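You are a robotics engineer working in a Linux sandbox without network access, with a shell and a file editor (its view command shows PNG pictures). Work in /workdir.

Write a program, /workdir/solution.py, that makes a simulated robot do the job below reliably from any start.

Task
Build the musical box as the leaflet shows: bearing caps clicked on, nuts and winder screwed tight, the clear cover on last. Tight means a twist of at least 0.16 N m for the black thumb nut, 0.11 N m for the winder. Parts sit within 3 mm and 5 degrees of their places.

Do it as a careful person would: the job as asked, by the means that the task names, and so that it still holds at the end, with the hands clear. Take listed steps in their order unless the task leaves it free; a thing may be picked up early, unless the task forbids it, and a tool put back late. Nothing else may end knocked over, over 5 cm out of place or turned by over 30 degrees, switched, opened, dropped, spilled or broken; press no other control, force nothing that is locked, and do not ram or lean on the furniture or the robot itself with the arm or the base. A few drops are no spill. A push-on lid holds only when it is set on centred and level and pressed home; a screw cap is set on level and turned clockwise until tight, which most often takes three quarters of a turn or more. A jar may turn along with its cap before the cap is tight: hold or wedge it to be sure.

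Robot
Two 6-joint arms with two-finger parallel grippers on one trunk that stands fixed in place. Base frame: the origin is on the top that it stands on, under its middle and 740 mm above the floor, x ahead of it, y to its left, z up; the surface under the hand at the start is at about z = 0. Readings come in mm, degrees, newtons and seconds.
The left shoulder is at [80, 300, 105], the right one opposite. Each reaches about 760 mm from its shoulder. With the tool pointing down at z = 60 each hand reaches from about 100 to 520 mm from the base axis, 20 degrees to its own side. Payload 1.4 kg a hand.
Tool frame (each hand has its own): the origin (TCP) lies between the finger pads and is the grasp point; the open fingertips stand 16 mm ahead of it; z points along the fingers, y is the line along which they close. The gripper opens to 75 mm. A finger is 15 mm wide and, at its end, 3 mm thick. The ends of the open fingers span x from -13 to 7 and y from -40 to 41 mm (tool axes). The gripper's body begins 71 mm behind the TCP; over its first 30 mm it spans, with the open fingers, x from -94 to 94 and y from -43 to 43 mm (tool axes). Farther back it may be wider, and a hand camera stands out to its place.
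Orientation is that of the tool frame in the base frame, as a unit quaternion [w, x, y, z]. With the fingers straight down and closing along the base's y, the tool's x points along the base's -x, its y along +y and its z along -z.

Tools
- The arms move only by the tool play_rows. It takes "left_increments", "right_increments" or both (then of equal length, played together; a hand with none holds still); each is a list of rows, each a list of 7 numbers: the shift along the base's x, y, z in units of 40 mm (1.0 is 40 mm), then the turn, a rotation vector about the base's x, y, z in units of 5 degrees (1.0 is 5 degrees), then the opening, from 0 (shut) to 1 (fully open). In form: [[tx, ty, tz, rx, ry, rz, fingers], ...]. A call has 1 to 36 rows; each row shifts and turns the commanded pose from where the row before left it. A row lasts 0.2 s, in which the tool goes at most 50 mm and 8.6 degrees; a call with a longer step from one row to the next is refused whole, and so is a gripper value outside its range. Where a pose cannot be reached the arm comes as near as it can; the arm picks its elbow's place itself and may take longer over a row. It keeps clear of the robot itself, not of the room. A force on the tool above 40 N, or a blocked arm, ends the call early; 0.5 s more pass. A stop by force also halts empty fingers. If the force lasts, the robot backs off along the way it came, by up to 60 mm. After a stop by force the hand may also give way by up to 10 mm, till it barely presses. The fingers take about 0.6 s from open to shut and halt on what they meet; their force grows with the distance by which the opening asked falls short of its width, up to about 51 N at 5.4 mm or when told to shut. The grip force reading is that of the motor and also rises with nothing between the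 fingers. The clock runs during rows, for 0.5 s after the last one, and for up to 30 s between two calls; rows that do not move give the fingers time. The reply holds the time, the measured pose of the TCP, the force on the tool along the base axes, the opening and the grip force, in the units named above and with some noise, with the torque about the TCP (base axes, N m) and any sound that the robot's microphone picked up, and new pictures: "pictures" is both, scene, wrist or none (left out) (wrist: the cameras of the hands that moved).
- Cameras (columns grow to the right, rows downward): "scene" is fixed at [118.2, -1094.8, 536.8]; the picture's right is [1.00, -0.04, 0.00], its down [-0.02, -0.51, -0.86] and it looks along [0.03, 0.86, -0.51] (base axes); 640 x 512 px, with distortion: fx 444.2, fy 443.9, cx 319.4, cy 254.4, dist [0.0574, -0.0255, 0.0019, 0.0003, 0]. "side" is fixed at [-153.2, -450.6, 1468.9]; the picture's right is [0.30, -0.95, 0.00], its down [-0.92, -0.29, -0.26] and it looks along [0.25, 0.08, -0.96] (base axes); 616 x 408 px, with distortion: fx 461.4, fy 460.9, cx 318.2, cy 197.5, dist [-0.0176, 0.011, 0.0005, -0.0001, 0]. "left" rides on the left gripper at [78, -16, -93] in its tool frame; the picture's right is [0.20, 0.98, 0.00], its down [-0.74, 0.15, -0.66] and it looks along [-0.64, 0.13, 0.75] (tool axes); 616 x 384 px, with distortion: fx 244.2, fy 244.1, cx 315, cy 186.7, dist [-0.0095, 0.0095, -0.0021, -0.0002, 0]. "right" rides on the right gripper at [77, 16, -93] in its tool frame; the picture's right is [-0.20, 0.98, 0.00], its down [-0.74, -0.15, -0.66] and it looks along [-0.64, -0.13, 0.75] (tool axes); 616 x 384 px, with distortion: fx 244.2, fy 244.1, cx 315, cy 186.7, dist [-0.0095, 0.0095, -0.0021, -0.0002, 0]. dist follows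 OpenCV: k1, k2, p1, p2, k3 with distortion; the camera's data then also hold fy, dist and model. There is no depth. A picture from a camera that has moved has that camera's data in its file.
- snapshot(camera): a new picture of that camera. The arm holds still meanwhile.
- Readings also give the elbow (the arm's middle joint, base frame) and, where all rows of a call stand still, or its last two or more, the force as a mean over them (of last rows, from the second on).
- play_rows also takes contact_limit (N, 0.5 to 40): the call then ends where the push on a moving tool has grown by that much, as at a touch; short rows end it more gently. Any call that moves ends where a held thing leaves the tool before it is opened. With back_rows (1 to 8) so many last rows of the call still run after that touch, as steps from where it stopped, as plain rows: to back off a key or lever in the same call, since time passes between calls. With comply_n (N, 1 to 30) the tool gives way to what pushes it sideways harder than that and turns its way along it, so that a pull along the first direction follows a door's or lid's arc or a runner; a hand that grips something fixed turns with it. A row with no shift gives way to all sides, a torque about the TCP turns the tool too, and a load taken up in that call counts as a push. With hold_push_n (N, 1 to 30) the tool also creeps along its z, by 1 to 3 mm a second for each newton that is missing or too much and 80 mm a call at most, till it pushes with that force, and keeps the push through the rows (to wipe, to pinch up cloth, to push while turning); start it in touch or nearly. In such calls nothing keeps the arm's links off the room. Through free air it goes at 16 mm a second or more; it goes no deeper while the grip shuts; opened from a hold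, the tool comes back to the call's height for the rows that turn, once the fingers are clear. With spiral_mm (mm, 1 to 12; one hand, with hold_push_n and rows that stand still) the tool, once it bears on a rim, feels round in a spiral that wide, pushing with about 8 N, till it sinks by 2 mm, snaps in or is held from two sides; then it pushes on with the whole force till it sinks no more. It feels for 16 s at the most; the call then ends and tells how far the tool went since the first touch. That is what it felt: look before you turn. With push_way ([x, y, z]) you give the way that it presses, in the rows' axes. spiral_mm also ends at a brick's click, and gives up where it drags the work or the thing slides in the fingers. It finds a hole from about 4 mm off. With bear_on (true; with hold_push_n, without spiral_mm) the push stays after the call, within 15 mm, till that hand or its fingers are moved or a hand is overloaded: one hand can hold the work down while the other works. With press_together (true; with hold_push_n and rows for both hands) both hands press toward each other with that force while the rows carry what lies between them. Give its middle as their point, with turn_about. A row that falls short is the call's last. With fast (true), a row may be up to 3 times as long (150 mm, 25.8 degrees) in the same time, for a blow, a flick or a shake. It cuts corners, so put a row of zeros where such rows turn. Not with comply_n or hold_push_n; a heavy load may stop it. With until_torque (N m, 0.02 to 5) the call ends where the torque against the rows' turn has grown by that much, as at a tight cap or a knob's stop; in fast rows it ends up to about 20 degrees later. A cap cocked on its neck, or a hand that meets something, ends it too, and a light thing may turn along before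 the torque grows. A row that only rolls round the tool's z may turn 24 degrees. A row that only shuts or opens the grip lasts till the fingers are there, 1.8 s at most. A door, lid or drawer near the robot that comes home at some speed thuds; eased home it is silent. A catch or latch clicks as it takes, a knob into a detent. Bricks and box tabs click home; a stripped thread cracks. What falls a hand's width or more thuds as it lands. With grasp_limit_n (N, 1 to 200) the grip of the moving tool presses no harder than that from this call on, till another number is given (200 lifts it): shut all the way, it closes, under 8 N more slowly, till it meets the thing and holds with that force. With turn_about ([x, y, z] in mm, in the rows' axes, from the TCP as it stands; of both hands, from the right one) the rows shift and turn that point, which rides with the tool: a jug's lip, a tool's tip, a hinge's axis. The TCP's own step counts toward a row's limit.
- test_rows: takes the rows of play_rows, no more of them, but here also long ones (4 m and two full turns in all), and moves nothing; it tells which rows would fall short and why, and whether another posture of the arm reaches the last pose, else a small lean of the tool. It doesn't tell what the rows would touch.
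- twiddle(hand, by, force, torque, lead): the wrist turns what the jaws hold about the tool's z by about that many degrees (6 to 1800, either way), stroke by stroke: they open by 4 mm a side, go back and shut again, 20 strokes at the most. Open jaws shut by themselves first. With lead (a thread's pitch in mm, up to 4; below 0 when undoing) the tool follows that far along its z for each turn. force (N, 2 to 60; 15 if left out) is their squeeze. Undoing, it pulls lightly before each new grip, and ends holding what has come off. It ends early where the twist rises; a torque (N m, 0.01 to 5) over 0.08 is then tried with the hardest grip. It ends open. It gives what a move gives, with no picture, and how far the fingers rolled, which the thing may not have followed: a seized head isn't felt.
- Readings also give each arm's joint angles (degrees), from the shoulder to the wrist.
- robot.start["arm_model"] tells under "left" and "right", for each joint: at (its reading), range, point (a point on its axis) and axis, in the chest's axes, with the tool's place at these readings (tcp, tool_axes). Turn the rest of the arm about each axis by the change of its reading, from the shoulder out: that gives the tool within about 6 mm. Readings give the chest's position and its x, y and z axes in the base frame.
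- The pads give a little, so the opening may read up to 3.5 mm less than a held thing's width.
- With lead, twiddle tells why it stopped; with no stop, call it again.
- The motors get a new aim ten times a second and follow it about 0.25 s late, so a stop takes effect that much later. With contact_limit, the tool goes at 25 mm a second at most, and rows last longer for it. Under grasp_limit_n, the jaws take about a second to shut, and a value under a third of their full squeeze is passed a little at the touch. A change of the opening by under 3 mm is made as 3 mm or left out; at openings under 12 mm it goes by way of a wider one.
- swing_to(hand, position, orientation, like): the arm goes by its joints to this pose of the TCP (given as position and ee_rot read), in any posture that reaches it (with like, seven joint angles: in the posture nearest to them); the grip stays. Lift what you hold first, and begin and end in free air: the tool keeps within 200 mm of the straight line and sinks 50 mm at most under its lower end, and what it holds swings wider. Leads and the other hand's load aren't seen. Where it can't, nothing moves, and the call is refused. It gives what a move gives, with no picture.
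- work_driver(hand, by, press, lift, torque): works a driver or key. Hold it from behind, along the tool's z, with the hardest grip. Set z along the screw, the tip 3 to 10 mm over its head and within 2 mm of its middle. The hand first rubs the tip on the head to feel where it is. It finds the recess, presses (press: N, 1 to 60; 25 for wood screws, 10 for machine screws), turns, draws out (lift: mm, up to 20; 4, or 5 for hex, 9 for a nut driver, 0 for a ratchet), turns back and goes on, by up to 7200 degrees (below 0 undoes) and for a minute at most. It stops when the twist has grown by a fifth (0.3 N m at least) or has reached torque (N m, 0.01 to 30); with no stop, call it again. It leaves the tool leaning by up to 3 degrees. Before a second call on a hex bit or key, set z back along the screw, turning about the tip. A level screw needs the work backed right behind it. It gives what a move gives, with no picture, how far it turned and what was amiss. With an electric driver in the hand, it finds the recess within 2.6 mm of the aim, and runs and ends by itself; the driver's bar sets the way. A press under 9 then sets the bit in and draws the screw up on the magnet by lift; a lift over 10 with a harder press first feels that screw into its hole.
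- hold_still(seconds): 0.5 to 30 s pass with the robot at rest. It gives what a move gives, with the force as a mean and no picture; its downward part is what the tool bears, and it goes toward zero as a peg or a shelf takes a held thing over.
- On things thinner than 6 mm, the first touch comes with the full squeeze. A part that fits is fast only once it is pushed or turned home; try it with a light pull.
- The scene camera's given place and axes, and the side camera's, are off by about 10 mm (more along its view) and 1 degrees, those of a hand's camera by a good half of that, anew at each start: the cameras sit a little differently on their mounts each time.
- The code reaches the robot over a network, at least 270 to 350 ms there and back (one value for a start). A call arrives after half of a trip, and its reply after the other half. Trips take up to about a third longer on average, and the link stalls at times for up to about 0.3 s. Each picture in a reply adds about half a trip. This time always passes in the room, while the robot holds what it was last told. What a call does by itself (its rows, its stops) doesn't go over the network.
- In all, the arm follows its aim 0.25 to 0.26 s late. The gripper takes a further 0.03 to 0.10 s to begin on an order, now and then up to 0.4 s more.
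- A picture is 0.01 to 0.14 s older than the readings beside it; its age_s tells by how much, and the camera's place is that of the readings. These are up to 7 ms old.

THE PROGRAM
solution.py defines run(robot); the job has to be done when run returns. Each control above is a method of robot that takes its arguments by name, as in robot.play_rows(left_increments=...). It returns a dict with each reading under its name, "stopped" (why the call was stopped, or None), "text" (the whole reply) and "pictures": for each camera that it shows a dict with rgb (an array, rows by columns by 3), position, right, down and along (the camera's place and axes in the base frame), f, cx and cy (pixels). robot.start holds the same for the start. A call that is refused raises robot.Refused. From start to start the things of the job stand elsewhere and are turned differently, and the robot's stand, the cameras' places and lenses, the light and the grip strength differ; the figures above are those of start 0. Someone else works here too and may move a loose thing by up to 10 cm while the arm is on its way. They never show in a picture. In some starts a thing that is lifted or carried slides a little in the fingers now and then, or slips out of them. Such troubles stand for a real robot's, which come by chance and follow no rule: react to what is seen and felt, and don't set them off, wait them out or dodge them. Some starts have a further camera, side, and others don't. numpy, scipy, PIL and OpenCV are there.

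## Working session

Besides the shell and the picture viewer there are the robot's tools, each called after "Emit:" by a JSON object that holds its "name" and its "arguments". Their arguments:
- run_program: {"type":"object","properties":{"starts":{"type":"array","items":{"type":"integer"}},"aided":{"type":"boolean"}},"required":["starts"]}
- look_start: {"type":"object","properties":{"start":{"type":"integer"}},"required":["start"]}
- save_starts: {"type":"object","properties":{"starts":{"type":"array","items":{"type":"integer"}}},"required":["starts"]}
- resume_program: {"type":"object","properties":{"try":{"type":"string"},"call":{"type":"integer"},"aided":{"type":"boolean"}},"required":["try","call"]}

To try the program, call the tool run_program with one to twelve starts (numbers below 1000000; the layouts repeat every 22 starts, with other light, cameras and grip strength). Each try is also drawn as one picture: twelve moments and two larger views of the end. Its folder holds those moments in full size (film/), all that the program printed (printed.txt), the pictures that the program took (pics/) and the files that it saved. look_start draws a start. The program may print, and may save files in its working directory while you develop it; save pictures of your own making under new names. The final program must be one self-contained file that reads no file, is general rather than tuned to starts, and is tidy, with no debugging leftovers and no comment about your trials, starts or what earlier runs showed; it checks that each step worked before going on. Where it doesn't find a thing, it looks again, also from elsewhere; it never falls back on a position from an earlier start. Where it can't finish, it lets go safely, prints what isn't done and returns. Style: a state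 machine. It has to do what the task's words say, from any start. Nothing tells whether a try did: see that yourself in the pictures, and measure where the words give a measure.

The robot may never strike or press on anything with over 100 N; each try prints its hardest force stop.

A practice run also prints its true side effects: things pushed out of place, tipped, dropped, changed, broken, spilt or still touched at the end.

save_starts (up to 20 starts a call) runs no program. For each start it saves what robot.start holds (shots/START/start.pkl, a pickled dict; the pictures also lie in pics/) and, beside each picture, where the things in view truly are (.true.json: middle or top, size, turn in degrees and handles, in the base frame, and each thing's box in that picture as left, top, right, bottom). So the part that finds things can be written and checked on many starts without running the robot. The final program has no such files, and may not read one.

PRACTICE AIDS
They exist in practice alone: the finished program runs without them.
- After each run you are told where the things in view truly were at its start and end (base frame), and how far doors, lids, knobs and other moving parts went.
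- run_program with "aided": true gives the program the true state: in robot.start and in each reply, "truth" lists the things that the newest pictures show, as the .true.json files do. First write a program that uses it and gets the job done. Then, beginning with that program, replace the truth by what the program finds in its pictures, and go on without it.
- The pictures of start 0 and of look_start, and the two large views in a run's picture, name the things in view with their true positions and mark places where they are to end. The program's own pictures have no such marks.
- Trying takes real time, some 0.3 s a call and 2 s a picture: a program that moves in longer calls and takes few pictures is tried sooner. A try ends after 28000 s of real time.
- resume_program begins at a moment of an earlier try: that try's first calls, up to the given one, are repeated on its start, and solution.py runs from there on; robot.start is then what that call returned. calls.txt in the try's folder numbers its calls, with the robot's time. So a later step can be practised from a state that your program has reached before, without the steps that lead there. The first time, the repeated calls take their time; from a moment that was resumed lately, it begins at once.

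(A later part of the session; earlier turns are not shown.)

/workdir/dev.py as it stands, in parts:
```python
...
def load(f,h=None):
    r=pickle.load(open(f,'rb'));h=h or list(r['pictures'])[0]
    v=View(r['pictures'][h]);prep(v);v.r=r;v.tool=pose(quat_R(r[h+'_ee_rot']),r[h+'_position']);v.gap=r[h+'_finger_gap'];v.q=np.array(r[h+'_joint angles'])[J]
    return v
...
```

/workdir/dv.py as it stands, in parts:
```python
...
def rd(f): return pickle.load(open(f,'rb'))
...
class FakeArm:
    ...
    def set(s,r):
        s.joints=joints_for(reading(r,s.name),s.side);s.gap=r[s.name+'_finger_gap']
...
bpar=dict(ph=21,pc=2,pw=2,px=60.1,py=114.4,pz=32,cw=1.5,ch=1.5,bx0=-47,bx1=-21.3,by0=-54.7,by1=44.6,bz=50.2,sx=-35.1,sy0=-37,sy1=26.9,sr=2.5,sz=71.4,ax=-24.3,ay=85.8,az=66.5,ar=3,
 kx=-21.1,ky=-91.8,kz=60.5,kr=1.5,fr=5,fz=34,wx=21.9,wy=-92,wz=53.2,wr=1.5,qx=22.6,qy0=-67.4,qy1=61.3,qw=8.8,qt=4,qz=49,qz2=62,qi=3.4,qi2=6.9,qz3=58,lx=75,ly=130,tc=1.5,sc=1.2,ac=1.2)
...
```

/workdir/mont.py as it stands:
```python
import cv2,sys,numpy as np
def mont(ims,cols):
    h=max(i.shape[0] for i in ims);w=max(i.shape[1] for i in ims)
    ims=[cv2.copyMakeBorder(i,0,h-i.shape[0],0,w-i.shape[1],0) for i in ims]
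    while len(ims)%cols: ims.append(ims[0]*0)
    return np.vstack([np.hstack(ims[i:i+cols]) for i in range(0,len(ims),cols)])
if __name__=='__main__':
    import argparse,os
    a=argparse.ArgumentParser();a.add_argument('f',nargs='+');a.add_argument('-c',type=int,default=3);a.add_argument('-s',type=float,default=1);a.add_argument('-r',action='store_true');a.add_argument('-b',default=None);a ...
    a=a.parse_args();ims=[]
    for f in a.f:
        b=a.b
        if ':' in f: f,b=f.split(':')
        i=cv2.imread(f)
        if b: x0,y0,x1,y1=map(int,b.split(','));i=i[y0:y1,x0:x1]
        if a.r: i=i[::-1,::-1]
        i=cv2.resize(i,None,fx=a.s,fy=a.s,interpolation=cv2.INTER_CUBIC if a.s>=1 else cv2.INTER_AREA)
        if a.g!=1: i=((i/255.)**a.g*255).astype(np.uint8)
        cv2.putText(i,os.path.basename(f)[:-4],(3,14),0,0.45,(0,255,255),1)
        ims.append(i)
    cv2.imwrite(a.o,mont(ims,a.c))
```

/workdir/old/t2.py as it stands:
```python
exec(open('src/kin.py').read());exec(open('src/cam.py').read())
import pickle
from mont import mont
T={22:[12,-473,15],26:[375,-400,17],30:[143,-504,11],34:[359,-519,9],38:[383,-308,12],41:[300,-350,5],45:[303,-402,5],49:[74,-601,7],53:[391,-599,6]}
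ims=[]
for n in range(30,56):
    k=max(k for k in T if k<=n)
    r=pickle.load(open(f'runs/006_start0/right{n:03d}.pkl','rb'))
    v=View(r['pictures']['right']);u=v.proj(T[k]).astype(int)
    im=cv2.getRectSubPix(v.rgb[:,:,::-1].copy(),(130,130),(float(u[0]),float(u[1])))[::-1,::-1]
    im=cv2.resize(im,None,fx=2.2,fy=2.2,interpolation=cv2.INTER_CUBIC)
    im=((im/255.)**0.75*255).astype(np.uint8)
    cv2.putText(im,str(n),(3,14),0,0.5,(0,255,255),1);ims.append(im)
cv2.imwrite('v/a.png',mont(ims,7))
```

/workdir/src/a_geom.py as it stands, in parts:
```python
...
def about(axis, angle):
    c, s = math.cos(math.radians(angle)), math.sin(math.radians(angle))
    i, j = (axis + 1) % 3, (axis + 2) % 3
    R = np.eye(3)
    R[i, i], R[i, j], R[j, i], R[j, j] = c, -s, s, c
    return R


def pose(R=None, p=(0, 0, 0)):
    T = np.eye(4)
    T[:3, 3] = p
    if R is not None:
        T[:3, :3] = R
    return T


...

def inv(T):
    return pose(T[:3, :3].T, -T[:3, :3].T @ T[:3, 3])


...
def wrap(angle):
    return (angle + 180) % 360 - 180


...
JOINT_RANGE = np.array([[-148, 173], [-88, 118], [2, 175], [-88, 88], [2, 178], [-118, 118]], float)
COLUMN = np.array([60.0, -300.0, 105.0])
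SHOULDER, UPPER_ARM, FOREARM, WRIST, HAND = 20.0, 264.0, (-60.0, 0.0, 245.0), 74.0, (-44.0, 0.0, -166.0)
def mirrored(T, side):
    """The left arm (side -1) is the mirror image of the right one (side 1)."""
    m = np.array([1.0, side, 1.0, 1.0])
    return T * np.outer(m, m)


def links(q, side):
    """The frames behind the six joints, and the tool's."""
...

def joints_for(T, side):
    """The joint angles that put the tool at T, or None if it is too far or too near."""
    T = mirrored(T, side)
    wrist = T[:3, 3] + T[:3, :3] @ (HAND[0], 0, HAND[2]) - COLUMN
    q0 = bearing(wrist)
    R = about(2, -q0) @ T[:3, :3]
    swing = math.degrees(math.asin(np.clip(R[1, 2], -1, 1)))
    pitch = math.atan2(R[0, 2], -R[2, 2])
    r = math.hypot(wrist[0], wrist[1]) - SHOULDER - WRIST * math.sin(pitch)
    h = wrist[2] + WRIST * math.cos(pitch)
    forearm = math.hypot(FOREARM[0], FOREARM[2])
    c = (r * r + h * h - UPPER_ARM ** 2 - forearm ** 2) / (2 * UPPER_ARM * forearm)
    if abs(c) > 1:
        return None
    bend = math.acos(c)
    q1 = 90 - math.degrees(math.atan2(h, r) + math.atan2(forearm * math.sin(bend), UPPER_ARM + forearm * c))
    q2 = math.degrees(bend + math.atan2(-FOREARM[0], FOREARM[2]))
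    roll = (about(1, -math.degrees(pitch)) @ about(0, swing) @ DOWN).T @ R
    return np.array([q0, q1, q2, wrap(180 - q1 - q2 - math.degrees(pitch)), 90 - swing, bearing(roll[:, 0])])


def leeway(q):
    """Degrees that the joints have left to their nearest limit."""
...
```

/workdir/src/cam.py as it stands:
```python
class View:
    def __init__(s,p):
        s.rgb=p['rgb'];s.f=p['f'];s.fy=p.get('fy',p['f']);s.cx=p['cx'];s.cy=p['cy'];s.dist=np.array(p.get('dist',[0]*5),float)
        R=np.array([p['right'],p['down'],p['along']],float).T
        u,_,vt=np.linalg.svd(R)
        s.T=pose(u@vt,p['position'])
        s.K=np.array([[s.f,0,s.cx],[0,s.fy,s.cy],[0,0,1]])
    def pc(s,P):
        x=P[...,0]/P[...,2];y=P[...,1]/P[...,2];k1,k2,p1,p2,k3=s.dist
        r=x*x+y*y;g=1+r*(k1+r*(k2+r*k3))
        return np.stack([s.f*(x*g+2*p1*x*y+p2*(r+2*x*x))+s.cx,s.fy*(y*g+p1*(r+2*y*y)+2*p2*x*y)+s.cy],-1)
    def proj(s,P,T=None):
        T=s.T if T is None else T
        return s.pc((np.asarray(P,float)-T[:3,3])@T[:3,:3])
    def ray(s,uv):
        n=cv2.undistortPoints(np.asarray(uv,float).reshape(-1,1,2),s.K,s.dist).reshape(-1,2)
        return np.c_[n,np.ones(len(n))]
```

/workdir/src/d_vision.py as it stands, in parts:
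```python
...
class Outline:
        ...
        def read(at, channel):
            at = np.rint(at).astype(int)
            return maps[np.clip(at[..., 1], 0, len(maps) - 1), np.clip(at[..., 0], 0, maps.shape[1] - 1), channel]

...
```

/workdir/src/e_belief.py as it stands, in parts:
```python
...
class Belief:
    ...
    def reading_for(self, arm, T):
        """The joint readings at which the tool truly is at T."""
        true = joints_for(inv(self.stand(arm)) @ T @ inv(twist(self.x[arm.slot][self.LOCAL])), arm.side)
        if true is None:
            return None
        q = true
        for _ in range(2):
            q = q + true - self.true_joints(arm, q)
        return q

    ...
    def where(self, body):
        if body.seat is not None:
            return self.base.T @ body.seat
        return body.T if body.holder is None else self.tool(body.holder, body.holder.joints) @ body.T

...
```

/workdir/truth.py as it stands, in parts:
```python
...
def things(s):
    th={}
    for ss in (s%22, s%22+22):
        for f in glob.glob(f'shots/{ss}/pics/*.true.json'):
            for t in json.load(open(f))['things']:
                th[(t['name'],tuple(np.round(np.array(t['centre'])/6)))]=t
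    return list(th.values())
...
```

```bash
cd /workdir && cat dv.py parts.py exp1.py truth.py
```

```text
import pickle,time,sys,glob,json,os
for f in sorted(glob.glob('/workdir/src/[a-z]_*.py')):
    if f[13] in os.environ.get('MODS','abcdefghijklmnopqrstuvwxy'): exec(compile(open(f).read(),f,'exec'))
from mont import mont
np.set_printoptions(precision=2,suppress=True,linewidth=200)
def rd(f): return pickle.load(open(f,'rb'))
def reading(r,h):
    w,x,y,z=r[h+'_ee_rot'];return pose(Rotation.from_quat([x,y,z,w]).as_matrix(),r[h+'_position'])
def campose(p):
    u,_,vt=np.linalg.svd(np.array([p['right'],p['down'],p['along']]).T);return pose(u@vt,p['position'])
class FakeArm:
    def __init__(s,B,name,start):
        s.name=name;s.side=1 if name=='right' else -1;s.slot=B.allot(B.ARM_SPREAD);s.load=0;s.B=B;s.foot=shift(60,-300*s.side,0);s.set(start);s.believed_at=s.joints
        s.mount=inv(reading(start,name))@campose(start['pictures'][name])
    def set(s,r):
        s.joints=joints_for(reading(r,s.name),s.side);s.gap=r[s.name+'_finger_gap']
    def pic(s,r):
        s.set(r);s.B.travel(s,s.joints);p=Picture(r['pictures'][s.name],s);p.r=r;return p
def draw(pic,items,scale=2,crop=None,gamma=0.8):
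    im=cv2.resize(pic.rgb[:,:,::-1],None,fx=scale,fy=scale,interpolation=cv2.INTER_CUBIC);im=((im/255.)**gamma*255).astype(np.uint8)
    for k,(shape,T,others) in enumerate(items):
        for u,v in (Outline(pic,shape,T,others).uv+.5)*scale-.5:
            cv2.circle(im,(int(u+.5),int(v+.5)),1 if scale>4.5 else 0,[(255,0,255),(0,0,255),(255,255,0)][k%3],-1)
    if crop is not None:
        x,y,r=crop;im=cv2.getRectSubPix(im,(int(2*r*scale),int(2*r*scale)),(float(x*scale),float(y*scale)))
    return im
BASEXY={0:(275,-160),1:(275,140),2:(275,40),10:(275,90),14:(275,-60),21:(225,90),3:(275,140),4:(275,140),5:(275,-160),9:(275,140),13:(225,140),20:(275,40)}
bpar=dict(ph=21,pc=2,pw=2,px=60.1,py=114.4,pz=32,cw=1.5,ch=1.5,bx0=-47,bx1=-21.3,by0=-54.7,by1=44.6,bz=50.2,sx=-35.1,sy0=-37,sy1=26.9,sr=2.5,sz=71.4,ax=-24.3,ay=85.8,az=66.5,ar=3,
 kx=-21.1,ky=-91.8,kz=60.5,kr=1.5,fr=5,fz=34,wx=21.9,wy=-92,wz=53.2,wr=1.5,qx=22.6,qy0=-67.4,qy1=61.3,qw=8.8,qt=4,qz=49,qz2=62,qi=3.4,qi2=6.9,qz3=58,lx=75,ly=130,tc=1.5,sc=1.2,ac=1.2)
def mkbase(p):
    g=type('g',(),p)
    so=[('walnut',np.vstack([slab(g.lx,g.ly,0,g.ph-g.pc),slab(g.lx-g.pw,g.ly-g.pw,0,g.ph)[1::2]])),
        ('brass',np.vstack([slab(g.px,g.py,g.ph,g.pz-g.ch),slab(g.px-g.cw,g.py-g.cw,0,g.pz)[1::2]])),
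        ('',box(g.bx0,g.bx1,g.by0,g.by1,g.pz,g.bz))]
    pin=lambda x,y,r,z0,z1,c: ('',lathe([(r,z0),(r,z1-c*1.5),(r-c,z1)],x,y))
    so+=[pin(g.sx,g.sy0,g.sr,g.bz,g.sz,g.sc),pin(g.sx,g.sy1,g.sr,g.bz,g.sz,g.sc),pin(g.ax,g.ay,g.ar,g.pz,g.az,g.ac),pin(g.kx,g.ky,g.kr,g.fz,g.kz,.8),('',rod(g.fr,g.pz,g.fz,g.kx,g.ky)),pin(g.wx,g.wy,g.wr,g.pz,g.wz,.8)]
    for y in(g.qy0,g.qy1):
        so.append(('',box(g.qx-g.qw,g.qx+g.qw,y-g.qt,y+g.qt,g.pz,g.qz)))
        for s in(1,-1): so.append(('',prism([(g.qx+s*g.qi,g.qz),(g.qx+s*g.qw,g.qz),(g.qx+s*g.qw,g.qz2),(g.qx+s*g.qi2,g.qz2),(g.qx+s*g.qi,g.qz3)],y-g.qt,y+g.qt)))
    return so
def bundle(obs,make,par,free,sched=((4,1.5),(4,1.5),(3,1.2),(3,1),(3,.8),(2,.6),(2,.6)),psig=2,holes=None,step=1.5,prior=None):
    """obs: [pic,T,others,spread]; make(par)->solids; holes(par)->holes"""
    par=dict(par);p0=dict(par)
    def verts(p): return [np.asarray(v,float) for _,v in make(p)]+[lathe([(r,z)],x,y)[::2] for x,y,z,r in (holes(p) if holes else ())]
    mv=[np.zeros(6) for o in obs];Ts=[o[1] for o in obs]
    for reach,sig in sched:
        S=Shape(make(par),holes(par) if holes else (),step);vs=verts(par);V=np.vstack(vs);own=np.concatenate([[i]*len(v) for i,v in enumerate(vs)])
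        Wt=np.zeros((len(S.points),len(V)))
        for i in range(len(S.points)):
            c=np.nonzero(own==S.owner[i])[0];d=V[c]-S.points[i];t=d@S.tangents[i];off=np.linalg.norm(d-np.outer(t,S.tangents[i]),axis=1)
            a=np.argmin(off+1e3*(t>0));b=np.argmin(off+1e3*(t<0));Wt[i,c[a]]+=t[b]/(t[b]-t[a]);Wt[i,c[b]]+=-t[a]/(t[b]-t[a])
        dP=np.array([Wt@((np.vstack(verts({**par,k:par[k]+.02}))-V)/.02) for k in free]).reshape(len(free),len(S.points),3)
        data=[]
        for o,T in zip(obs,Ts):
            O=Outline(o[0],S,T,o[2]);Jp=O.jacobian()
            data.append((np.c_[Jp,np.einsum('kij,ij->ik',dP[:,O.index],Jp[:,:3])],*(o[0].edges_near(O.uv,O.normals,reach) if len(Jp) else (np.zeros((0,3)),)*2),O.weights,O.index))
        N=6*len(obs);x=np.zeros(N+len(free))
        for it in range(5):
            H=np.zeros((len(x),len(x)));g=np.zeros(len(x));rs=[];ws=[];w0s=[]
            for i,(A,pl,st,w0,_) in enumerate(data):
                cols=np.r_[6*i:6*i+6,N:len(x)];pr=A@x[cols]
                w=st*np.exp(-0.5*((pl-pr[:,None])/sig)**2);sw=w.sum(1);tg=(w*pl).sum(1)/(sw+1e-9);ww=w0*sw/(sw+0.15)
                H[np.ix_(cols,cols)]+=A.T@(A*ww[:,None]);g[cols]+=A.T@(ww*tg);rs.append(tg-pr);ws.append(ww);w0s.append(w0)
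                K=np.linalg.inv(obs[i][3]+1e-6*np.eye(6));H[6*i:6*i+6,6*i:6*i+6]+=K;g[6*i:6*i+6]-=K@mv[i]
            for j,k in enumerate(free):
                ps=(prior or {}).get(k,psig);H[N+j,N+j]+=1/ps**2;g[N+j]+=(p0[k]-par[k])/ps**2
            x=np.linalg.solve(H,g)
        mv=[m+x[6*i:6*i+6] for i,m in enumerate(mv)];Ts=[o[1]@twist(m) for o,m in zip(obs,mv)]
        for j,k in enumerate(free): par[k]=round(float(par[k]+x[N+j]),2)
    r=np.concatenate(rs);w=np.concatenate(ws);print('rms %.2f support %.2f'%(np.sqrt((w*r*r).sum()/w.sum()),w.sum()/np.concatenate(w0s).sum()))
    sd=np.sqrt(np.diag(np.linalg.inv(H)))[N:];print(' '.join(f'{k}={par[k]}'+('?' if e>.25 else '') for k,e in zip(free,sd)))
    idx=np.concatenate([d[4] for d in data]);S.sup=np.bincount(idx,w,len(S.points))/(np.bincount(idx,np.concatenate(w0s),len(S.points))+1e-9);S.cnt=np.bincount(idx,None,len(S.points))
    return Ts,par,S,mv
class PA:
    def __init__(s,r,h): s.side=1 if h=='right' else -1;s.joints=joints_for(reading(r,h),s.side);s.gap=r[h+'_finger_gap'];s.load=0
def loadpic(f,h):
    r=rd(f);p=Picture(r['pictures'][h],PA(r,h));p.r=r;p.colour=p.light=p.red=p.blue=None;return p
def G(p): return type('g',(),p)
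AX=lambda v: v[:,[2,0,1]]
PM={}
PM['cap']=(lambda p:(lambda g:[('thing',slab(g.w,g.t,g.z1,g.z2)),('thing',box(g.i,g.w,-g.t,g.t,0,g.z1)),('thing',box(-g.w,-g.i,-g.t,g.t,0,g.z1)),('thing',rod(g.r,g.z2,g.z3))])(G(p)),None,
  dict(w=13.5,t=5,z1=13,z2=18,i=9.5,r=2.7,z3=21),['w','z1','z2','i','r','z3'])
PM['winder']=(lambda p:(lambda g:[('thing',rod(g.r,0,g.z1))]+[('thing',prism([(s*x,z) for x,z in((0,g.z1),(g.a,g.z1),(g.b,g.bz),(g.c,g.cz),(g.d,g.dz),(g.e,g.ez),(0,g.fz))],-g.t,g.t)) for s in(1,-1)])(G(p)),None,
  dict(r=6,z1=15,a=5,b=14,bz=20,c=16,cz=25,d=13.5,dz=28.7,e=8.5,ez=29,fz=24.5,t=1.5),['r','z1','a','b','bz','c','cz','d','dz','e','ez','fz'])
PM['brake']=(lambda p:(lambda g:[('brass',rod(g.R,0,g.z1)),('brass',rod(g.r,g.z1,g.z2)),('red',slab(g.w,g.t,g.v0,g.v1))])(G(p)),lambda p:[(0,0,p['z2'],p['h'])],
  dict(R=7.5,z1=3,r=4.5,z2=24,w=16,t=1,v0=11,v1=21,h=1.7),['R','z1','r','w','t','v0','v1','h'])
PM['wheel']=(lambda p:(lambda g:[('thing',rod(g.R,0,g.z1)),('thing',rod(g.r,g.z1,g.z2))])(G(p)),lambda p:[(0,0,p['z2'],p['h'])],dict(R=15.5,z1=4,r=5.5,z2=18,h=1.9),['R','z1','r','h'])
PM['nut']=(lambda p:(lambda g:[('thing',rod(g.r,0,g.z1)),('thing',rod(g.R,g.z1,g.z2))])(G(p)),lambda p:[(0,0,p['z2'],p['h'])],dict(R=11.3,z1=5,r=6,z2=13,h=2.5),['R','z1','r','h'])
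PM['barrel']=(lambda p:(lambda g:[('thing',rod(g.R,0,g.z1)),('thing',rod(g.r,g.z1,g.z2))])(G(p)),lambda p:[(0,0,p['z2'],p['h'])],dict(R=20,z1=4,r=18,z2=21,h=3.3),['R','z1','r','h'])
PM['cylinder']=(lambda p:(lambda g:[('brass',AX(rod(g.r,g.a,g.b))),('thing',AX(rod(g.R,g.c,g.d))),('thing',AX(rod(g.s,-g.L,g.a))),('thing',AX(rod(g.s,g.b,g.L))),('thing',AX(rod(g.k,g.ka,g.a)))])(G(p)),None,
  dict(r=14,a=-55,b=48,R=16.5,c=52,d=58,s=2.7,L=69.5,k=5,ka=-59),['r','a','b','R','c','d','s','k','ka','L'])
PM['comb']=(lambda p:(lambda g:[('thing',box(g.x0,g.x1,-g.w,g.w,0,g.t)),('thing',box(g.x1,g.x2,-g.w2,g.w2,g.b,g.t2))])(G(p)),lambda p:[(p['hx'],s*p['hy'],p['t'],p['h']) for s in(1,-1)],
  dict(x0=-27,x1=-3,x2=27,w=50,w2=50,t=6,t2=6,b=3,hx=-15,hy=32,h=3.2),['x0','x1','x2','w','w2','t','t2','b','hx','hy','h'])
PM['bar']=(lambda p:(lambda g:[('copper',slab(g.x,g.w,0,g.t))])(G(p)),lambda p:[(0,s*p['hy'],p['t'],p['h']) for s in(1,-1)],dict(x=9,w=46,t=4,hy=32,h=3.2),['x','w','hy','h'])
if os.path.exists('v/ppar.pkl'):
    for k,v in rd('v/ppar.pkl').items(): PM[k][2].update(v)
def PS(k): m,h,p,_=PM[k];return Shape(m(p),h(p) if h else (),1.0)
import pickle,os
class H:
    def __init__(s,robot,name):
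        s.robot=robot;s.name=name;s.side=1 if name=='right' else -1;s.grip=1.0;s.n=0;s.update(robot.start)
    def update(s,r):
        n=s.name;w,x,y,z=r[n+'_ee_rot'];s.T=pose(Rotation.from_quat([x,y,z,w]).as_matrix(),r[n+'_position']);s.q=np.array(r[n+'_joint angles'])[[0,1,3,4,5,6]]
    def go(s,q,tag=None,rest=1):
        qs=[s.q+(q-s.q)*t for t in np.linspace(0,1,41)];Ts=[links(a,s.side)[-1] for a in qs]
        c=np.r_[0,np.cumsum([max(np.linalg.norm(b[:3,3]-a[:3,3])/45,np.linalg.norm(spin_of(b[:3,:3]@a[:3,:3].T))/8) for a,b in zip(Ts,Ts[1:])])]
        n=max(1,math.ceil(c[-1]));Ts=[links(s.q+(q-s.q)*t,s.side)[-1] for t in np.interp(np.linspace(0,c[-1],n+1),c,np.linspace(0,1,41))]
        rows=[[*map(float,(b[:3,3]-a[:3,3])/40),*map(float,spin_of(b[:3,:3]@a[:3,:3].T)/5),s.grip] for a,b in zip(Ts,Ts[1:])]+[[0]*6+[s.grip]]*rest
        q0=s.q
        while rows:
            r=s.robot.play_rows(**{s.name+'_increments':rows[:36]},**({'pictures':'wrist'} if tag and len(rows)<=36 else {}));rows=rows[36:]
        s.update(r);LOG.append((s.name,q0,q,s.q,r['stopped'],r[s.name+'_ft_force']))
        if r['stopped']: print(s.name,r['stopped'],q.round())
        if tag: s.n+=1;pickle.dump(r,open(f'{s.name}_{tag}{s.n:02d}.pkl','wb'))
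    def polar(s,az,r,z,pitch=4):
        return joints_for(pose(facing(az,pitch),[60+r*math.cos(math.radians(az)),-300+r*math.sin(math.radians(az)),z]),1)
LOG=[]
def run(robot):
    n=int(os.getcwd().split('start')[-1]);rng=np.random.default_rng(n)
    R,L=H(robot,'right'),H(robot,'left')
    full=n in(0,1,2,10,14,21)
    if full:
        for h in(R,L):
            for g in(.6,.35,.15,0):
                h.grip=g;h.go(h.q.copy(),'gap',3)
    R.grip=L.grip=0
    L.go(L.polar(-30,200,170))
    for az,r,z in[(-100,140,170),(-50,140,170),(0,140,170),(50,140,170),(100,140,170),(70,330,135),(40,330,135),(5,330,135),(-35,330,135)]:
        R.go(R.polar(az,r,z),'survey')
    if full:
        B={0:(275,-160),1:(275,140),2:(275,40),10:(275,90),14:(275,-60),21:(225,90)}[n]
        for h,o in((R,L),(L,R)):
            o.go(o.polar(-30,200,170));k=0
            for _ in range(4000):
                yaw=rng.uniform(-180,180);F=facing(yaw,rng.uniform(-15,35))@about(0,rng.uniform(-15,15))
                p=np.array([B[0]+rng.uniform(-30,30),B[1]+rng.uniform(-70,70),rng.uniform(115,150)])
                T=pose(F,p);c=apply(T,[77,0,-93]);d=np.array([*B,35])-c
                q=joints_for(T,h.side)
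                if leeway(q)<6 or angle_between(d,F@[-.45,0,.9])>25: continue
                if k==0: h.go(np.r_[q[0],h.q[1:]])
                h.go(q,'base');k+=1
                if k==5:
                    for sg in(1,-1):
                        h.go(q+sg*np.array([4,-3,3,4,5,5]),rest=0);h.go(q,'base')
                if k==9: break
            h.go(np.r_[h.q[0],h.polar(0,200,170)[1:]])
    pickle.dump(LOG,open('log.pkl','wb'))
import json,glob,pickle,sys
import numpy as np
def things(s):
    th={}
    for ss in (s%22, s%22+22):
        for f in glob.glob(f'shots/{ss}/pics/*.true.json'):
            for t in json.load(open(f))['things']:
                th[(t['name'],tuple(np.round(np.array(t['centre'])/6)))]=t
    return list(th.values())
if __name__=='__main__':
    import cv2
    tiles=[]
    for s in range(22):
        T=things(s)
        im=np.full((420,520,3),255,np.uint8)
        def P(x,y): return (int(200-y*0.4+0),int(340-x*0.55*0.4/0.55*1.0*1.3))
        sc=0.42
        def P(x,y): return (int(round(200-y*sc)),int(round(330-x*sc)))
        for yy in (300,-300):
            cv2.circle(im,P(60,yy),int(35*sc),(0,0,0),2)
        for t in T:
            c=t['centre'];sz=t['size'];a=np.radians(t['yaw'])
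            u=np.array([np.cos(a),np.sin(a)]);v=np.array([-u[1],u[0]])
            pts=[P(*(np.array(c[:2])+i*u*sz[0]/2+j*v*sz[1]/2)) for i,j in((1,1),(1,-1),(-1,-1),(-1,1))]
            cv2.polylines(im,[np.array(pts)],True,(200,0,0),1)
            cv2.putText(im,t['name'].split()[-1][:4],P(c[0],c[1]),0,0.4,(0,0,200),1)
        cv2.putText(im,str(s),(5,20),0,0.7,(0,0,0),2)
        cv2.rectangle(im,(0,0),(519,419),(0,0,0),1)
        tiles.append(im[60:400])
        cv2.putText(tiles[-1],str(s),(5,20),0,0.7,(0,0,0),2)
        print(s,'; '.join(f"{t['name'].split()[-1]} {t['centre'][0]:.0f},{t['centre'][1]:.0f},{t['centre'][2]:.0f} y{t['yaw']:.0f} t{t['tilt']}" for t in sorted(T,key=lambda t:t['name']) if t['name'] not in('black piano key','key block','fall board','front strip')))
    tiles+= [tiles[0]*0+255]*2
    for k in range(2):
        cv2.imwrite(f'v/lay{k}.png',np.vstack([np.hstack(tiles[k*12+i*3:k*12+i*3+3]) for i in range(4)]))
```

View /workdir/start0/pics/000_side.png

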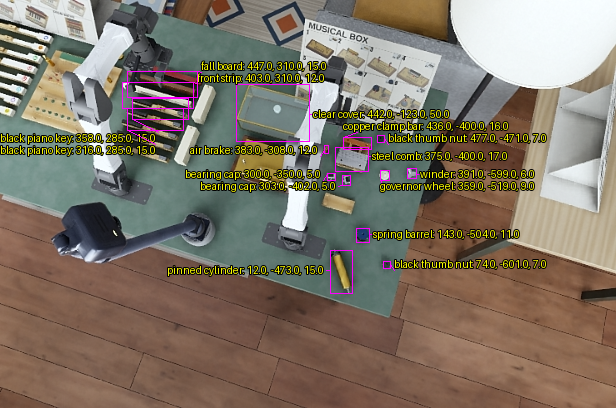

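```bash
cd /workdir && python3 -c "
import pickle
print(pickle.load(open('v/bpar.pkl','rb')))
print(pickle.load(open('v/pnew.pkl','rb')))
import json
for t in json.load(open('shots/0/pics/000_side.true.json'))['things']: print(t)
" | cut -c1-900; ls runs runs/006_start0 | head -80; cat t2.py
```

```text
{'ph': 19.2, 'pc': 0.3, 'pw': 0.3, 'px': 61.47, 'py': 117.0, 'pz': 31.47, 'cw': 3.02, 'ch': 4.36, 'bx0': -48.37, 'bx1': -22.34, 'by0': -55.16, 'by1': 45.06, 'bz': 49.88, 'sx': -36.25, 'sy0': -37.27, 'sy1': 27.12, 'sr': 2.5, 'sz': 70.63, 'ax': -24.25, 'ay': 90.51, 'az': 62.75, 'ar': 3, 'kx': -22.16, 'ky': -92.75, 'kz': 60.99, 'kr': 1.5, 'fr': 5.09, 'fz': 33.49, 'wx': 21.26, 'wy': -92.81, 'wz': 52.77, 'wr': 1.5, 'qx': 22.21, 'qy0': -68.09, 'qy1': 61.93, 'qw': 8.63, 'qt': 3.96, 'qz': 52.94, 'qz2': 61.62, 'qi': 3.48, 'qi2': 6.85, 'qz3': 57.96, 'lx': 75, 'ly': 130, 'tc': 1.5, 'sc': 1.2, 'ac': 1.2}
{'cap': {'w': 13.48, 't': 5, 'z1': 12.11, 'z2': 17.65, 'i': 9.43, 'r': 2.84, 'z3': 21.23}, 'winder': {'r': 5.71, 'z1': 15.01, 'a': 7.76, 'b': 15.34, 'bz': 18.9, 'c': 15.75, 'cz': 25.11, 'd': 13.06, 'dz': 28.8, 'e': 9.09, 'ez': 28.71, 'fz': 25.88, 't': 1.5}, 'brake': {'R': 7.51, 'z1': 2.68, 'r': 4.53, 'z2': 24, 'w': 15.84, 't': 1.16, 'v0': 11.28, 'v1': 23.79, 'h': 1.57}, 'wheel': {'R': 15.72, 'z1': 3.44, 'r': 5.81, 'z2': 18, 'h': 1.99}, 'nut': {'R': 11.47, 'z1': 4.82, 'r': 6.0, 'z2': 13, 'h': 2.44}, 'barrel': {'R': 20.45, 'z1': 4.24, 'r': 18.06, 'z2': 21, 'h': 3.22}, 'cylinder': {'r': 13.86, 'a': -53.86, 'b': 49.38, 'R': 17.11, 'c': 52.64, 'd': 58.71, 's': 2.54, 'L': 69.82, 'k': 4.23, 'ka': -59.95}, 'comb': {'x0': -26.74, 'x1': -3.18, 'x2': 27.51, 'w': 50.17, 'w2': 49.43, 't': 4.78, 't2': 4.93, 'b': -0.71, 'hx': -14.75, 'hy': 32.07, 'h': 3.07}, 'bar': {'x': 8.64, 'w': 45.91, 't': 4,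 'hy':
{'name': 'pinned cylinder', 'centre': [12.0, -473.0, 15.0], 'size': [139.0, 34.0, 34.0], 'yaw': -144.0, 'tilt': 2, 'foot_top_z': [-3.0, 34.0], 'box': [330, 250, 352, 293]}
{'name': 'steel comb', 'centre': [375.0, -400.0, 17.0], 'size': [100.0, 54.0, 6.0], 'yaw': -90.0, 'tilt': 0, 'foot_top_z': [14.0, 20.0], 'box': [335, 147, 368, 171]}
{'name': 'copper clamp bar', 'centre': [436.0, -400.0, 16.0], 'size': [92.0, 18.0, 4.0], 'yaw': -90.0, 'tilt': 0, 'foot_top_z': [14.0, 18.0], 'box': [343, 137, 371, 149]}
{'name': 'spring barrel', 'centre': [143.0, -504.0, 11.0], 'size': [41.0, 41.0, 21.0], 'yaw': 92.0, 'tilt': 0, 'foot_top_z': [0.0, 21.0], 'box': [356, 228, 369, 242]}
{'name': 'governor wheel', 'centre': [359.0, -519.0, 9.0], 'size': [32.0, 32.0, 18.0], 'yaw': 63.0, 'tilt': 0, 'foot_top_z': [0.0, 18.0], 'box': [380, 170, 389, 180]}
{'name': 'air brake', 'centre': [383.0, -308.0, 12.0], 'size': [32.0, 15.0, 24.0], 'yaw': -179.0, 'tilt': 0, 'foot_top_z': [0.0, 24.0], 'box': [324, 145, 328, 153]}
{'name': 'clear cover', 'centre': [442.0, -123.0, 50.0], 'size': [240.0, 130.0, 99.0], 'yaw': -89.0, 'tilt': 0, 'foot_top_z': [0.0, 99.0], 'box': [236, 84, 309, 141]}
{'name': 'bearing cap', 'centre': [300.0, -350.0, 5.0], 'size': [10.0, 27.0, 21.0], 'yaw': -164.0, 'tilt': 90, 'foot_top_z': [0.0, 10.0], 'box': [327, 173, 335, 180]}
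{'name': 'bearing cap', 'centre': [303.0, -402.0, 5.0], 'size': [10.0, 27.0, 21.0], 'yaw': 122.0, 'tilt': 90, 'foot_top_z': [0.0, 10.0], 'box': [342, 175, 350, 185]}
{'name': 'black thumb nut', 'centre': [74.0, -601.0, 7.0], 'size': [23.0, 23.0, 13.0], 'yaw': 31.0, 'tilt': 0, 'foot_top_z': [0.0, 13.0], 'box': [383, 261, 390, 268]}
{'name': 'black thumb nut', 'centre': [477.0, -471.0, 7.0], 'size': [23.0, 23.0, 13.0], 'yaw': 171.0, 'tilt': 0, 'foot_top_z': [0.0, 13.0], 'box': [377, 135, 384, 142]}
{'name': 'winder', 'centre': [391.0, -599.0, 6.0], 'size': [32.0, 12.0, 29.0], 'yaw': -48.0, 'tilt': 106, 'foot_top_z': [-4.0, 15.0], 'box': [407, 168, 416, 178]}
{'name': 'front strip', 'centre': [403.0, 310.0, 12.0], 'size': [253.0, 14.0, 24.0], 'yaw': -90.0, 'tilt': 0, 'foot_top_z': [0.0, 24.0], 'box': [122, 82, 193, 108]}
{'name': 'fall board', 'centre': [447.0, 310.0, 15.0], 'size': [253.0, 15.0, 30.0], 'yaw': -90.0, 'tilt': 0, 'foot_top_z': [0.0, 30.0], 'box': [127, 71, 197, 97]}
{'name': 'black piano key', 'centre': [358.0, 285.0, 15.0], 'size': [12.0, 200.0, 29.0], 'yaw': -180.0, 'tilt': 0, 'foot_top_z': [0.0, 29.0], 'box': [132, 98, 188, 119]}
{'name': 'black piano key', 'centre': [316.0, 285.0, 15.0], 'size': [12.0, 200.0, 29.0], 'yaw': -180.0, 'tilt': 0, 'foot_top_z': [0.0, 29.0], 'box': [127, 108, 183, 130]}
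runs:
003_start1
004_start0
005_start22
006_start0
007_start1
007_start3
007_start4
008_start0
008_start1
008_start10
008_start13
008_start14
008_start2
008_start20
008_start21
008_start3
008_start4
008_start5
008_start9

runs/006_start0:
calls.txt
film
film.png
pics
printed.txt
right001.pkl
right001.png
right002.pkl
right002.png
right003.pkl
right003.png
right004.pkl
right004.png
right005.pkl
right005.png
right006.pkl
right006.png
right007.pkl
right007.png
right008.pkl
right008.png
right009.pkl
right009.png
right010.pkl
right010.png
right011.pkl
right011.png
right012.pkl
right012.png
right013.pkl
right013.png
right014.pkl
right014.png
right015.pkl
right015.png
right016.pkl
right016.png
right017.pkl
right017.png
right018.pkl
right018.png
right019.pkl
right019.png
right020.pkl
right020.png
right021.pkl
right021.png
right022.pkl
right022.png
right023.pkl
right023.png
right024.pkl
right024.png
right025.pkl
right025.png
right026.pkl
right026.png
right027.pkl
exec(open('dv.py').read())
if os.path.exists('v/bpar.pkl'): bpar.update(rd('v/bpar.pkl'))
S=Shape(mkbase(bpar));out=[]
for s in map(int,sys.argv[1:]):
    st=rd(f'shots/{s}/start.pkl');B=Belief();A={h:FakeArm(B,h,st) for h in('left','right')}
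    for a in A.values(): B.see_fingers(a.pic(st))
    b=B.base=B.add('base',S);B.put(b,flat(*BASEXY[s],0,0),variance(3,3,.3,.1,.1,1))
    for h in('right','left'):
        a=A[h]
        for f in sorted(glob.glob(f'runs/008_start{s}/{h}_base*.pkl'))+sorted(glob.glob(f'runs/008_start{s}/{h}_survey*.pkl')):
            p=a.pic(rd(f));t=time.time();T,H=B.expect(p,b.T,b.slot)
            if Outline(p,S,T,B.blockers(p,b)).share<.3: continue
            fit=B.measure(p,b);t=time.time()-t
            e=twist_of(inv(T)@fit.T)
            print(s,f[-16:-4],'sup %.2f con %.2f share %.2f surp %.1f t %.2f'%(fit.support,fit.contrast,fit.share,fit.surprise,t),e)
            if fit.support>.4: B.learn(fit);out.append((s,h,f,fit.T,B.mount(a)))
        print(h,B.x[a.slot])
    print(twist_of(b.T))
pickle.dump(out,open('v/basefits.pkl','wb'))
```

```bash
cd /workdir && df -h . | tail -1; ls runs/008_start0/pics | head -8; ls runs/008_start0/pics | wc -l; head -c 1500 runs/008_start0/calls.txt; echo; cat runs/008_start0/pics/$(ls runs/008_start0/pics | grep json | sed -n 6p) | head -c 900; echo; python3 - <<'E'
exec(open('dv.py').read())
r=rd('runs/008_start0/right_base15.pkl') if os.path.exists('runs/008_start0/right_base15.pkl') else rd(sorted(glob.glob('runs/008_start0/right_base*.pkl'))[0])
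print(r['text']); print({k:v for k,v in r['pictures']['right'].items() if k!='rgb'})
for s in (0,1,2,10,14,21):
    L=rd(f'runs/008_start{s}/log.pkl')
    for h in('right','left'):
        l=[x for x in L if x[0]==h and np.abs(x[2]-x[1]).max()>1]
        sg=np.array([np.sign(x[2]-x[1]) for x in l]);e=np.array([x[3]-x[2] for x in l]);d=np.array([x[2]-x[1] for x in l])
        out=[]
        for j in range(6):
            A=np.c_[(sg[1:,j]-sg[:-1,j]),d[1:,j]/100];c,*_=np.linalg.lstsq(A,e[1:,j],rcond=None);out.append('%.2f/%.2f(%.2f)'%(c[0],c[1],np.std(e[1:,j]-A@c)))
        print(s,h,' '.join(out))
E
```

```text
/dev/vda        252G  2.2G   80G   3% /
000_left.json
000_left.png
000_right.json
000_right.png
000_scene.json
000_scene.png
000_side.json
000_side.png
86
1 1.8 s play_rows
2 3.8 s play_rows
3 5.8 s play_rows
4 7.9 s play_rows
5 9.9 s play_rows
6 11.9 s play_rows
7 14.0 s play_rows
8 16.0 s play_rows
9 18.3 s play_rows
10 21.9 s play_rows
11 24.6 s play_rows
12 27.2 s play_rows
13 29.8 s play_rows
14 32.5 s play_rows
15 34.9 s play_rows
16 37.0 s play_rows
17 39.2 s play_rows
18 41.6 s play_rows
19 43.1 s play_rows
20 46.7 s play_rows
21 49.6 s play_rows
22 56.0 s play_rows
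23 60.3 s play_rows
24 62.5 s play_rows
25 66.1 s play_rows
26 67.5 s play_rows
27 68.7 s play_rows
28 70.0 s play_rows
29 71.2 s play_rows
30 73.8 s play_rows
31 77.5 s play_rows
32 79.5 s play_rows
33 82.0 s play_rows
34 85.2 s play_rows
35 88.2 s play_rows
36 91.5 s play_rows
37 94.2 s play_rows
38 97.2 s play_rows
39 100.4 s play_rows
40 104.9 s play_rows
41 107.1 s play_rows
42 108.4 s play_rows
43 109.7 s play_rows
44 110.9 s play_rows
45 112.2 s play_rows
46 117.4 s play_rows
47 122.0 s play_rows
48 125.3 s play_rows
49 127.0 s play_rows
50 129.6 s play_rows

{"position": [321.2, -281.2, 223.1], "right": [0.2114, 0.9774, 0.0044], "down": [0.7349, -0.1619, 0.6586], "along": [0.6444, -0.1359, -0.7525], "f": 244.2, "cx": 315.0, "cy": 186.7, "fy": 244.1, "dist": [-0.0095, 0.0095, -0.0021, -0.0002, 0], "model": "radial", "age_s": 0.013}
t: 56.0
left_position: [233.2, 400.5, 169.9]
left_ee_rot: [0.033, -0.26, 0.965, 0.01]
left_ft_force: [-0.4, 0.9, -0.2]
left_torque: [0.02, -0.01, -0.03]
left_finger_gap: 0.0
left_grasp_force: 39.3
left_joint angles: [-30.1, -8.8, 0.0, 101.9, 83.0, 90.1, 0.1]
left_elbow: [42.9, 290.1, 366.0]
right_position: [253.5, -135.3, 138.1]
right_ee_rot: [0.116, 0.576, 0.807, 0.065]
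right_ft_force: [-0.7, 0.8, -0.1]
right_torque: [0.01, 0.0, -0.03]
right_finger_gap: 0.0
right_grasp_force: 38.8
right_joint angles: [38.0, -17.2, 0.0, 116.7, 69.5, 100.6, 108.1]
right_elbow: [14.0, -336.1, 357.2]
right joints allow a turn about the tool's z of: [0.0, -240.0]
chest position: [0.0, 0.2, 104.9]
chest axes: [[1.0, 0.0, 0.0], [0.0, 1.0, 0.0], [0.0, 0.0, 1.0]]
{'position': array([219.7, -53.8, 222.5]), 'right': array([0.96, 0.13, 0.25]), 'down': array([-0.08, -0.73,  0.68]), 'along': array([ 0.27, -0.67, -0.69]), 'f': 244.2, 'cx': 315.0, 'cy': 186.7, 'fy': 244.1, 'dist': array([-0.01,  0.01, -0.  , -0.  ,  0.  ]), 'model': 'radial', 'age_s': 0.025}
0 right -0.05/0.02(0.22) -0.00/0.18(0.28) 0.02/0.95(0.31) -0.03/-0.51(0.27) -0.05/-0.42(0.24) -0.13/-0.07(0.33)
0 left -0.00/0.15(0.11) -0.01/-1.33(0.32) 0.10/-1.69(0.78) -0.01/1.90(0.40) -0.13/-0.16(0.25) -0.17/-0.02(0.15)
1 right -0.03/0.38(0.31) 0.02/-0.01(0.40) -0.03/1.41(0.68) -0.09/1.21(0.44) 0.03/-0.96(0.26) -0.03/-0.32(0.38)
1 left -0.06/0.45(0.21) -0.09/0.98(0.25) -0.05/1.70(0.27) -0.08/0.31(0.30) -0.14/0.31(0.24) -0.12/-0.10(0.35)
2 right 0.01/-0.10(0.30) -0.02/0.27(0.25) -0.02/0.00(0.52) -0.03/-0.59(0.39) -0.08/0.07(0.24) -0.07/-0.11(0.39)
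2 left -0.02/-0.05(0.17) 0.07/-0.15(0.20) 0.12/-0.23(0.23) -0.01/-0.48(0.30) -0.13/0.30(0.18) -0.16/0.01(0.15)
10 right -0.06/0.15(0.20) 0.07/-0.51(0.39) 0.07/0.61(0.50) -0.08/0.45(0.33) -0.07/-0.11(0.29) -0.07/-0.17(0.28)
10 left -0.00/-0.64(0.19) -0.02/0.21(0.25) 0.05/-1.99(0.26) -0.06/-2.46(0.22) -0.07/-0.36(0.28) -0.22/0.07(0.22)
14 right -0.15/-0.06(0.26) -0.02/0.12(0.36) 0.06/-0.47(0.64) 0.04/-1.49(0.42) -0.10/-1.59(0.25) -0.11/-0.16(0.27)
14 left -0.02/-0.17(0.15) 0.03/-0.11(0.27) 0.20/-0.57(0.57) 0.03/1.20(0.40) -0.11/0.48(0.27) -0.21/-0.01(0.18)
21 right 0.04/-0.03(0.27) 0.05/-0.77(0.29) 0.12/-0.70(0.43) 0.05/-0.97(0.29) -0.10/0.40(0.25) -0.16/-0.06(0.23)
21 left -0.09/0.26(0.32) -0.10/1.53(0.21) -0.09/0.64(0.21) 0.01/-0.64(0.25) -0.11/0.93(0.23) -0.12/0.13(0.30)
```

```bash
cd /workdir && python3 - <<'E'
s=open('src/a_geom.py').read()
i=s.index('def joints_for')
s=s[:i]+'''def joints_for(T, side):
    """The joint angles that put the tool at T (one pose or an array of them); NaN where it is out of reach."""
    T = mirrored(T, side)
    x, y, z = np.moveaxis(T[..., :3, :] @ (HAND[0], 0, HAND[2], 1) - COLUMN, -1, 0)
    q0 = np.arctan2(y, x)
    cos, sin = np.cos(q0)[..., None], np.sin(q0)[..., None]
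    out, across = cos * T[..., 0, :] + sin * T[..., 1, :], cos * T[..., 1, :] - sin * T[..., 0, :]
    swing, roll = np.arcsin(np.clip(across[..., 2], -1, 1)), np.arctan2(across[..., 0], across[..., 1])
    pitch = np.arctan2(out[..., 2], -T[..., 2, 2])
    r, h = np.hypot(x, y) - SHOULDER - WRIST * np.sin(pitch), z + WRIST * np.cos(pitch)
    forearm = math.hypot(FOREARM[0], FOREARM[2])
    c = (r * r + h * h - UPPER_ARM ** 2 - forearm ** 2) / (2 * UPPER_ARM * forearm)
    bend = np.where(np.abs(c) < 1, np.arccos(np.clip(c, -1, 1)), np.nan)
    q1 = math.pi / 2 - np.arctan2(h, r) - np.arctan2(forearm * np.sin(bend), UPPER_ARM + forearm * c)
    q2 = bend + math.atan2(-FOREARM[0], FOREARM[2])
    return wrap(np.degrees(np.stack([q0, q1, q2, math.pi - q1 - q2 - pitch, math.pi / 2 - swing, roll], -1)))


def leeway(q):
    """Degrees that the joints have left to their nearest limit."""
    return np.nan_to_num(np.minimum(q - JOINT_RANGE[:, 0], JOINT_RANGE[:, 1] - q).min(-1), nan=-99.0)
'''
s=s.replace('''def inv(T):''','''def turn(axis, angle):
    return pose(about(axis, angle))


def inv(T):''')
open('src/a_geom.py','w').write(s)
s=open('src/e_belief.py').read()
s=s.replace('''        if true is None:
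            return None
''','')
open('src/e_belief.py','w').write(s)
E
python3 - <<'E'
exec(open('/workdir/dv.py').read())
rng=np.random.default_rng(0)
qs=rng.uniform([-100,-20,30,-80,20,-118],[100,80,150,80,160,118],(2000,6))
for side in(1,-1):
    Ts=np.array([links(q,side)[-1] for q in qs]);t=time.time();Q=joints_for(Ts,side);print(time.time()-t)
    e=np.abs(Q-qs).max(1);print((e<1e-6).mean(), np.nanmax([np.abs(links(q,side)[-1]-T).max() for q,T in zip(Q,Ts)]))
t=time.time();[joints_for(T,1) for T in Ts];print((time.time()-t)/2000)
t=time.time();[links(q,1) for q in qs];print((time.time()-t)/2000)
from truth import things
rs=[]
for s in range(22):
    for t in things(s):
        if t['name'] in('black piano key','key block','fall board','front strip','clear cover') or 'leaflet' in t['name']: continue
        c=np.array(t['centre']);rs.append((round(float(np.hypot(c[0]-60,c[1]+300))),s,t['name'],c.tolist(),t['yaw']))
rs.sort();print(*rs[:10],sep='\n');print(*rs[-14:],sep='\n');print(set(r[2] for r in rs))
for s in range(22): print(s,[ (t['centre'],t['yaw'],t['tilt']) for t in things(s) if t['name']=='pinned cylinder'][:1],[ (t['centre'],t['yaw']) for t in things(s) if t['name']=='steel comb'][:1])
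E
```

```text
0.0019865036010742188
0.9945 5.115907697472721e-13
0.001615762710571289
0.9945 5.115907697472721e-13
7.757627964019775e-05
9.282302856445312e-05
(89, 1, 'spring barrel', [132.0, -248.0, 11.0], -88.0)
(91, 2, 'governor wheel', [151.0, -307.0, 9.0], 44.0)
(101, 12, 'winder', [161.0, -293.0, 6.0], -132.0)
(102, 13, 'black thumb nut', [137.0, -233.0, 7.0], -54.0)
(108, 19, 'governor wheel', [131.0, -382.0, 9.0], -153.0)
(113, 7, 'bearing cap', [160.0, -247.0, 5.0], -116.0)
(122, 14, 'black thumb nut', [148.0, -215.0, 7.0], 19.0)
(123, 5, 'winder', [141.0, -392.0, 6.0], 173.0)
(124, 17, 'governor wheel', [182.0, -277.0, 9.0], 170.0)
(124, 19, 'black thumb nut', [165.0, -234.0, 7.0], 7.0)
(472, 3, 'winder', [437.0, -16.0, 6.0], -169.0)
(477, 12, 'copper clamp bar', [480.0, -73.0, 16.0], -77.0)
(490, 1, 'musical box base', [275.0, 140.0, 37.0], -90.0)
(490, 3, 'musical box base', [275.0, 140.0, 37.0], -90.0)
(490, 4, 'musical box base', [275.0, 140.0, 37.0], -90.0)
(490, 6, 'musical box base', [275.0, 140.0, 37.0], -90.0)
(490, 9, 'musical box base', [275.0, 140.0, 37.0], -90.0)
(490, 12, 'musical box base', [275.0, 140.0, 37.0], -90.0)
(490, 15, 'musical box base', [275.0, 140.0, 37.0], -90.0)
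(490, 16, 'musical box base', [275.0, 140.0, 37.0], -90.0)
(490, 17, 'musical box base', [275.0, 140.0, 37.0], -90.0)
(490, 18, 'musical box base', [275.0, 140.0, 37.0], -90.0)
(497, 17, 'winder', [484.0, -40.0, 6.0], -165.0)
(508, 4, 'air brake', [482.0, -17.0, 12.0], 91.0)
{'spring barrel', 'copper clamp bar', 'bearing cap', 'governor wheel', 'pinned cylinder', 'steel comb', 'winder', 'comb rest', 'black thumb nut', 'musical box base', 'air brake'}
0 [([12.0, -473.0, 15.0], -144.0, 2)] [([375.0, -400.0, 17.0], -90.0)]
1 [([106.0, -73.0, 20.0], -73.0, 0)] [([293.0, -117.0, 17.0], -95.0)]
2 [([219.0, -239.0, 20.0], -80.0, 0)] [([298.0, -180.0, 17.0], -87.0)]
3 [([113.0, 28.0, 15.0], -63.0, 2)] [([375.0, -100.0, 17.0], -90.0)]
4 [([268.0, -85.0, 18.0], -49.0, 12)] [([375.0, -100.0, 17.0], -90.0)]
5 [([314.0, -432.0, 15.0], 78.0, 2)] [([429.0, -350.0, 17.0], -100.0)]
6 [([121.0, 40.0, 20.0], -119.0, 0)] [([308.0, -128.0, 17.0], -95.0)]
7 [([244.0, -426.0, 20.0], -97.0, 0)] [([346.0, -396.0, 17.0], -97.0)]
8 [([108.0, -475.0, 15.0], 173.0, 2)] [([374.0, -404.0, 17.0], -90.0)]
9 [([243.0, -31.0, 16.0], 3.0, 101)] [([364.0, -110.0, 17.0], -87.0)]
10 [([88.0, -112.0, 20.0], -88.0, 0)] [([375.0, -150.0, 17.0], -90.0)]
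11 [([88.0, -144.0, 19.0], -33.0, 2)] [([375.0, -200.0, 17.0], -90.0)]
12 [([216.0, -91.0, 20.0], -85.0, 0)] [([421.0, -87.0, 17.0], -77.0)]
13 [([89.0, -110.0, 15.0], 24.0, 56)] [([325.0, -100.0, 17.0], -90.0)]
14 [([91.0, -474.0, 15.0], -107.0, 2)] [([374.0, -316.0, 17.0], -97.0)]
15 [([31.0, -103.0, 15.0], 16.0, 2)] [([373.0, -101.0, 17.0], -93.0)]
16 [([118.0, -32.0, 20.0], -77.0, 0)] [([383.0, -122.0, 17.0], -91.0)]
17 [([187.0, -177.0, 15.0], -4.0, 2)] [([324.0, -141.0, 17.0], -119.0)]
18 [([104.0, 11.0, 20.0], -82.0, 0)] [([405.0, -125.0, 17.0], -67.0)]
19 [([367.0, -617.0, 15.0], -12.0, 2)] [([374.0, -382.0, 17.0], -91.0)]
20 [([62.0, -107.0, 18.0], 161.0, 5)] [([313.0, -179.0, 17.0], -85.0)]
21 [([22.0, -117.0, 18.0], 161.0, 5)] [([369.0, -171.0, 17.0], -118.0)]
```

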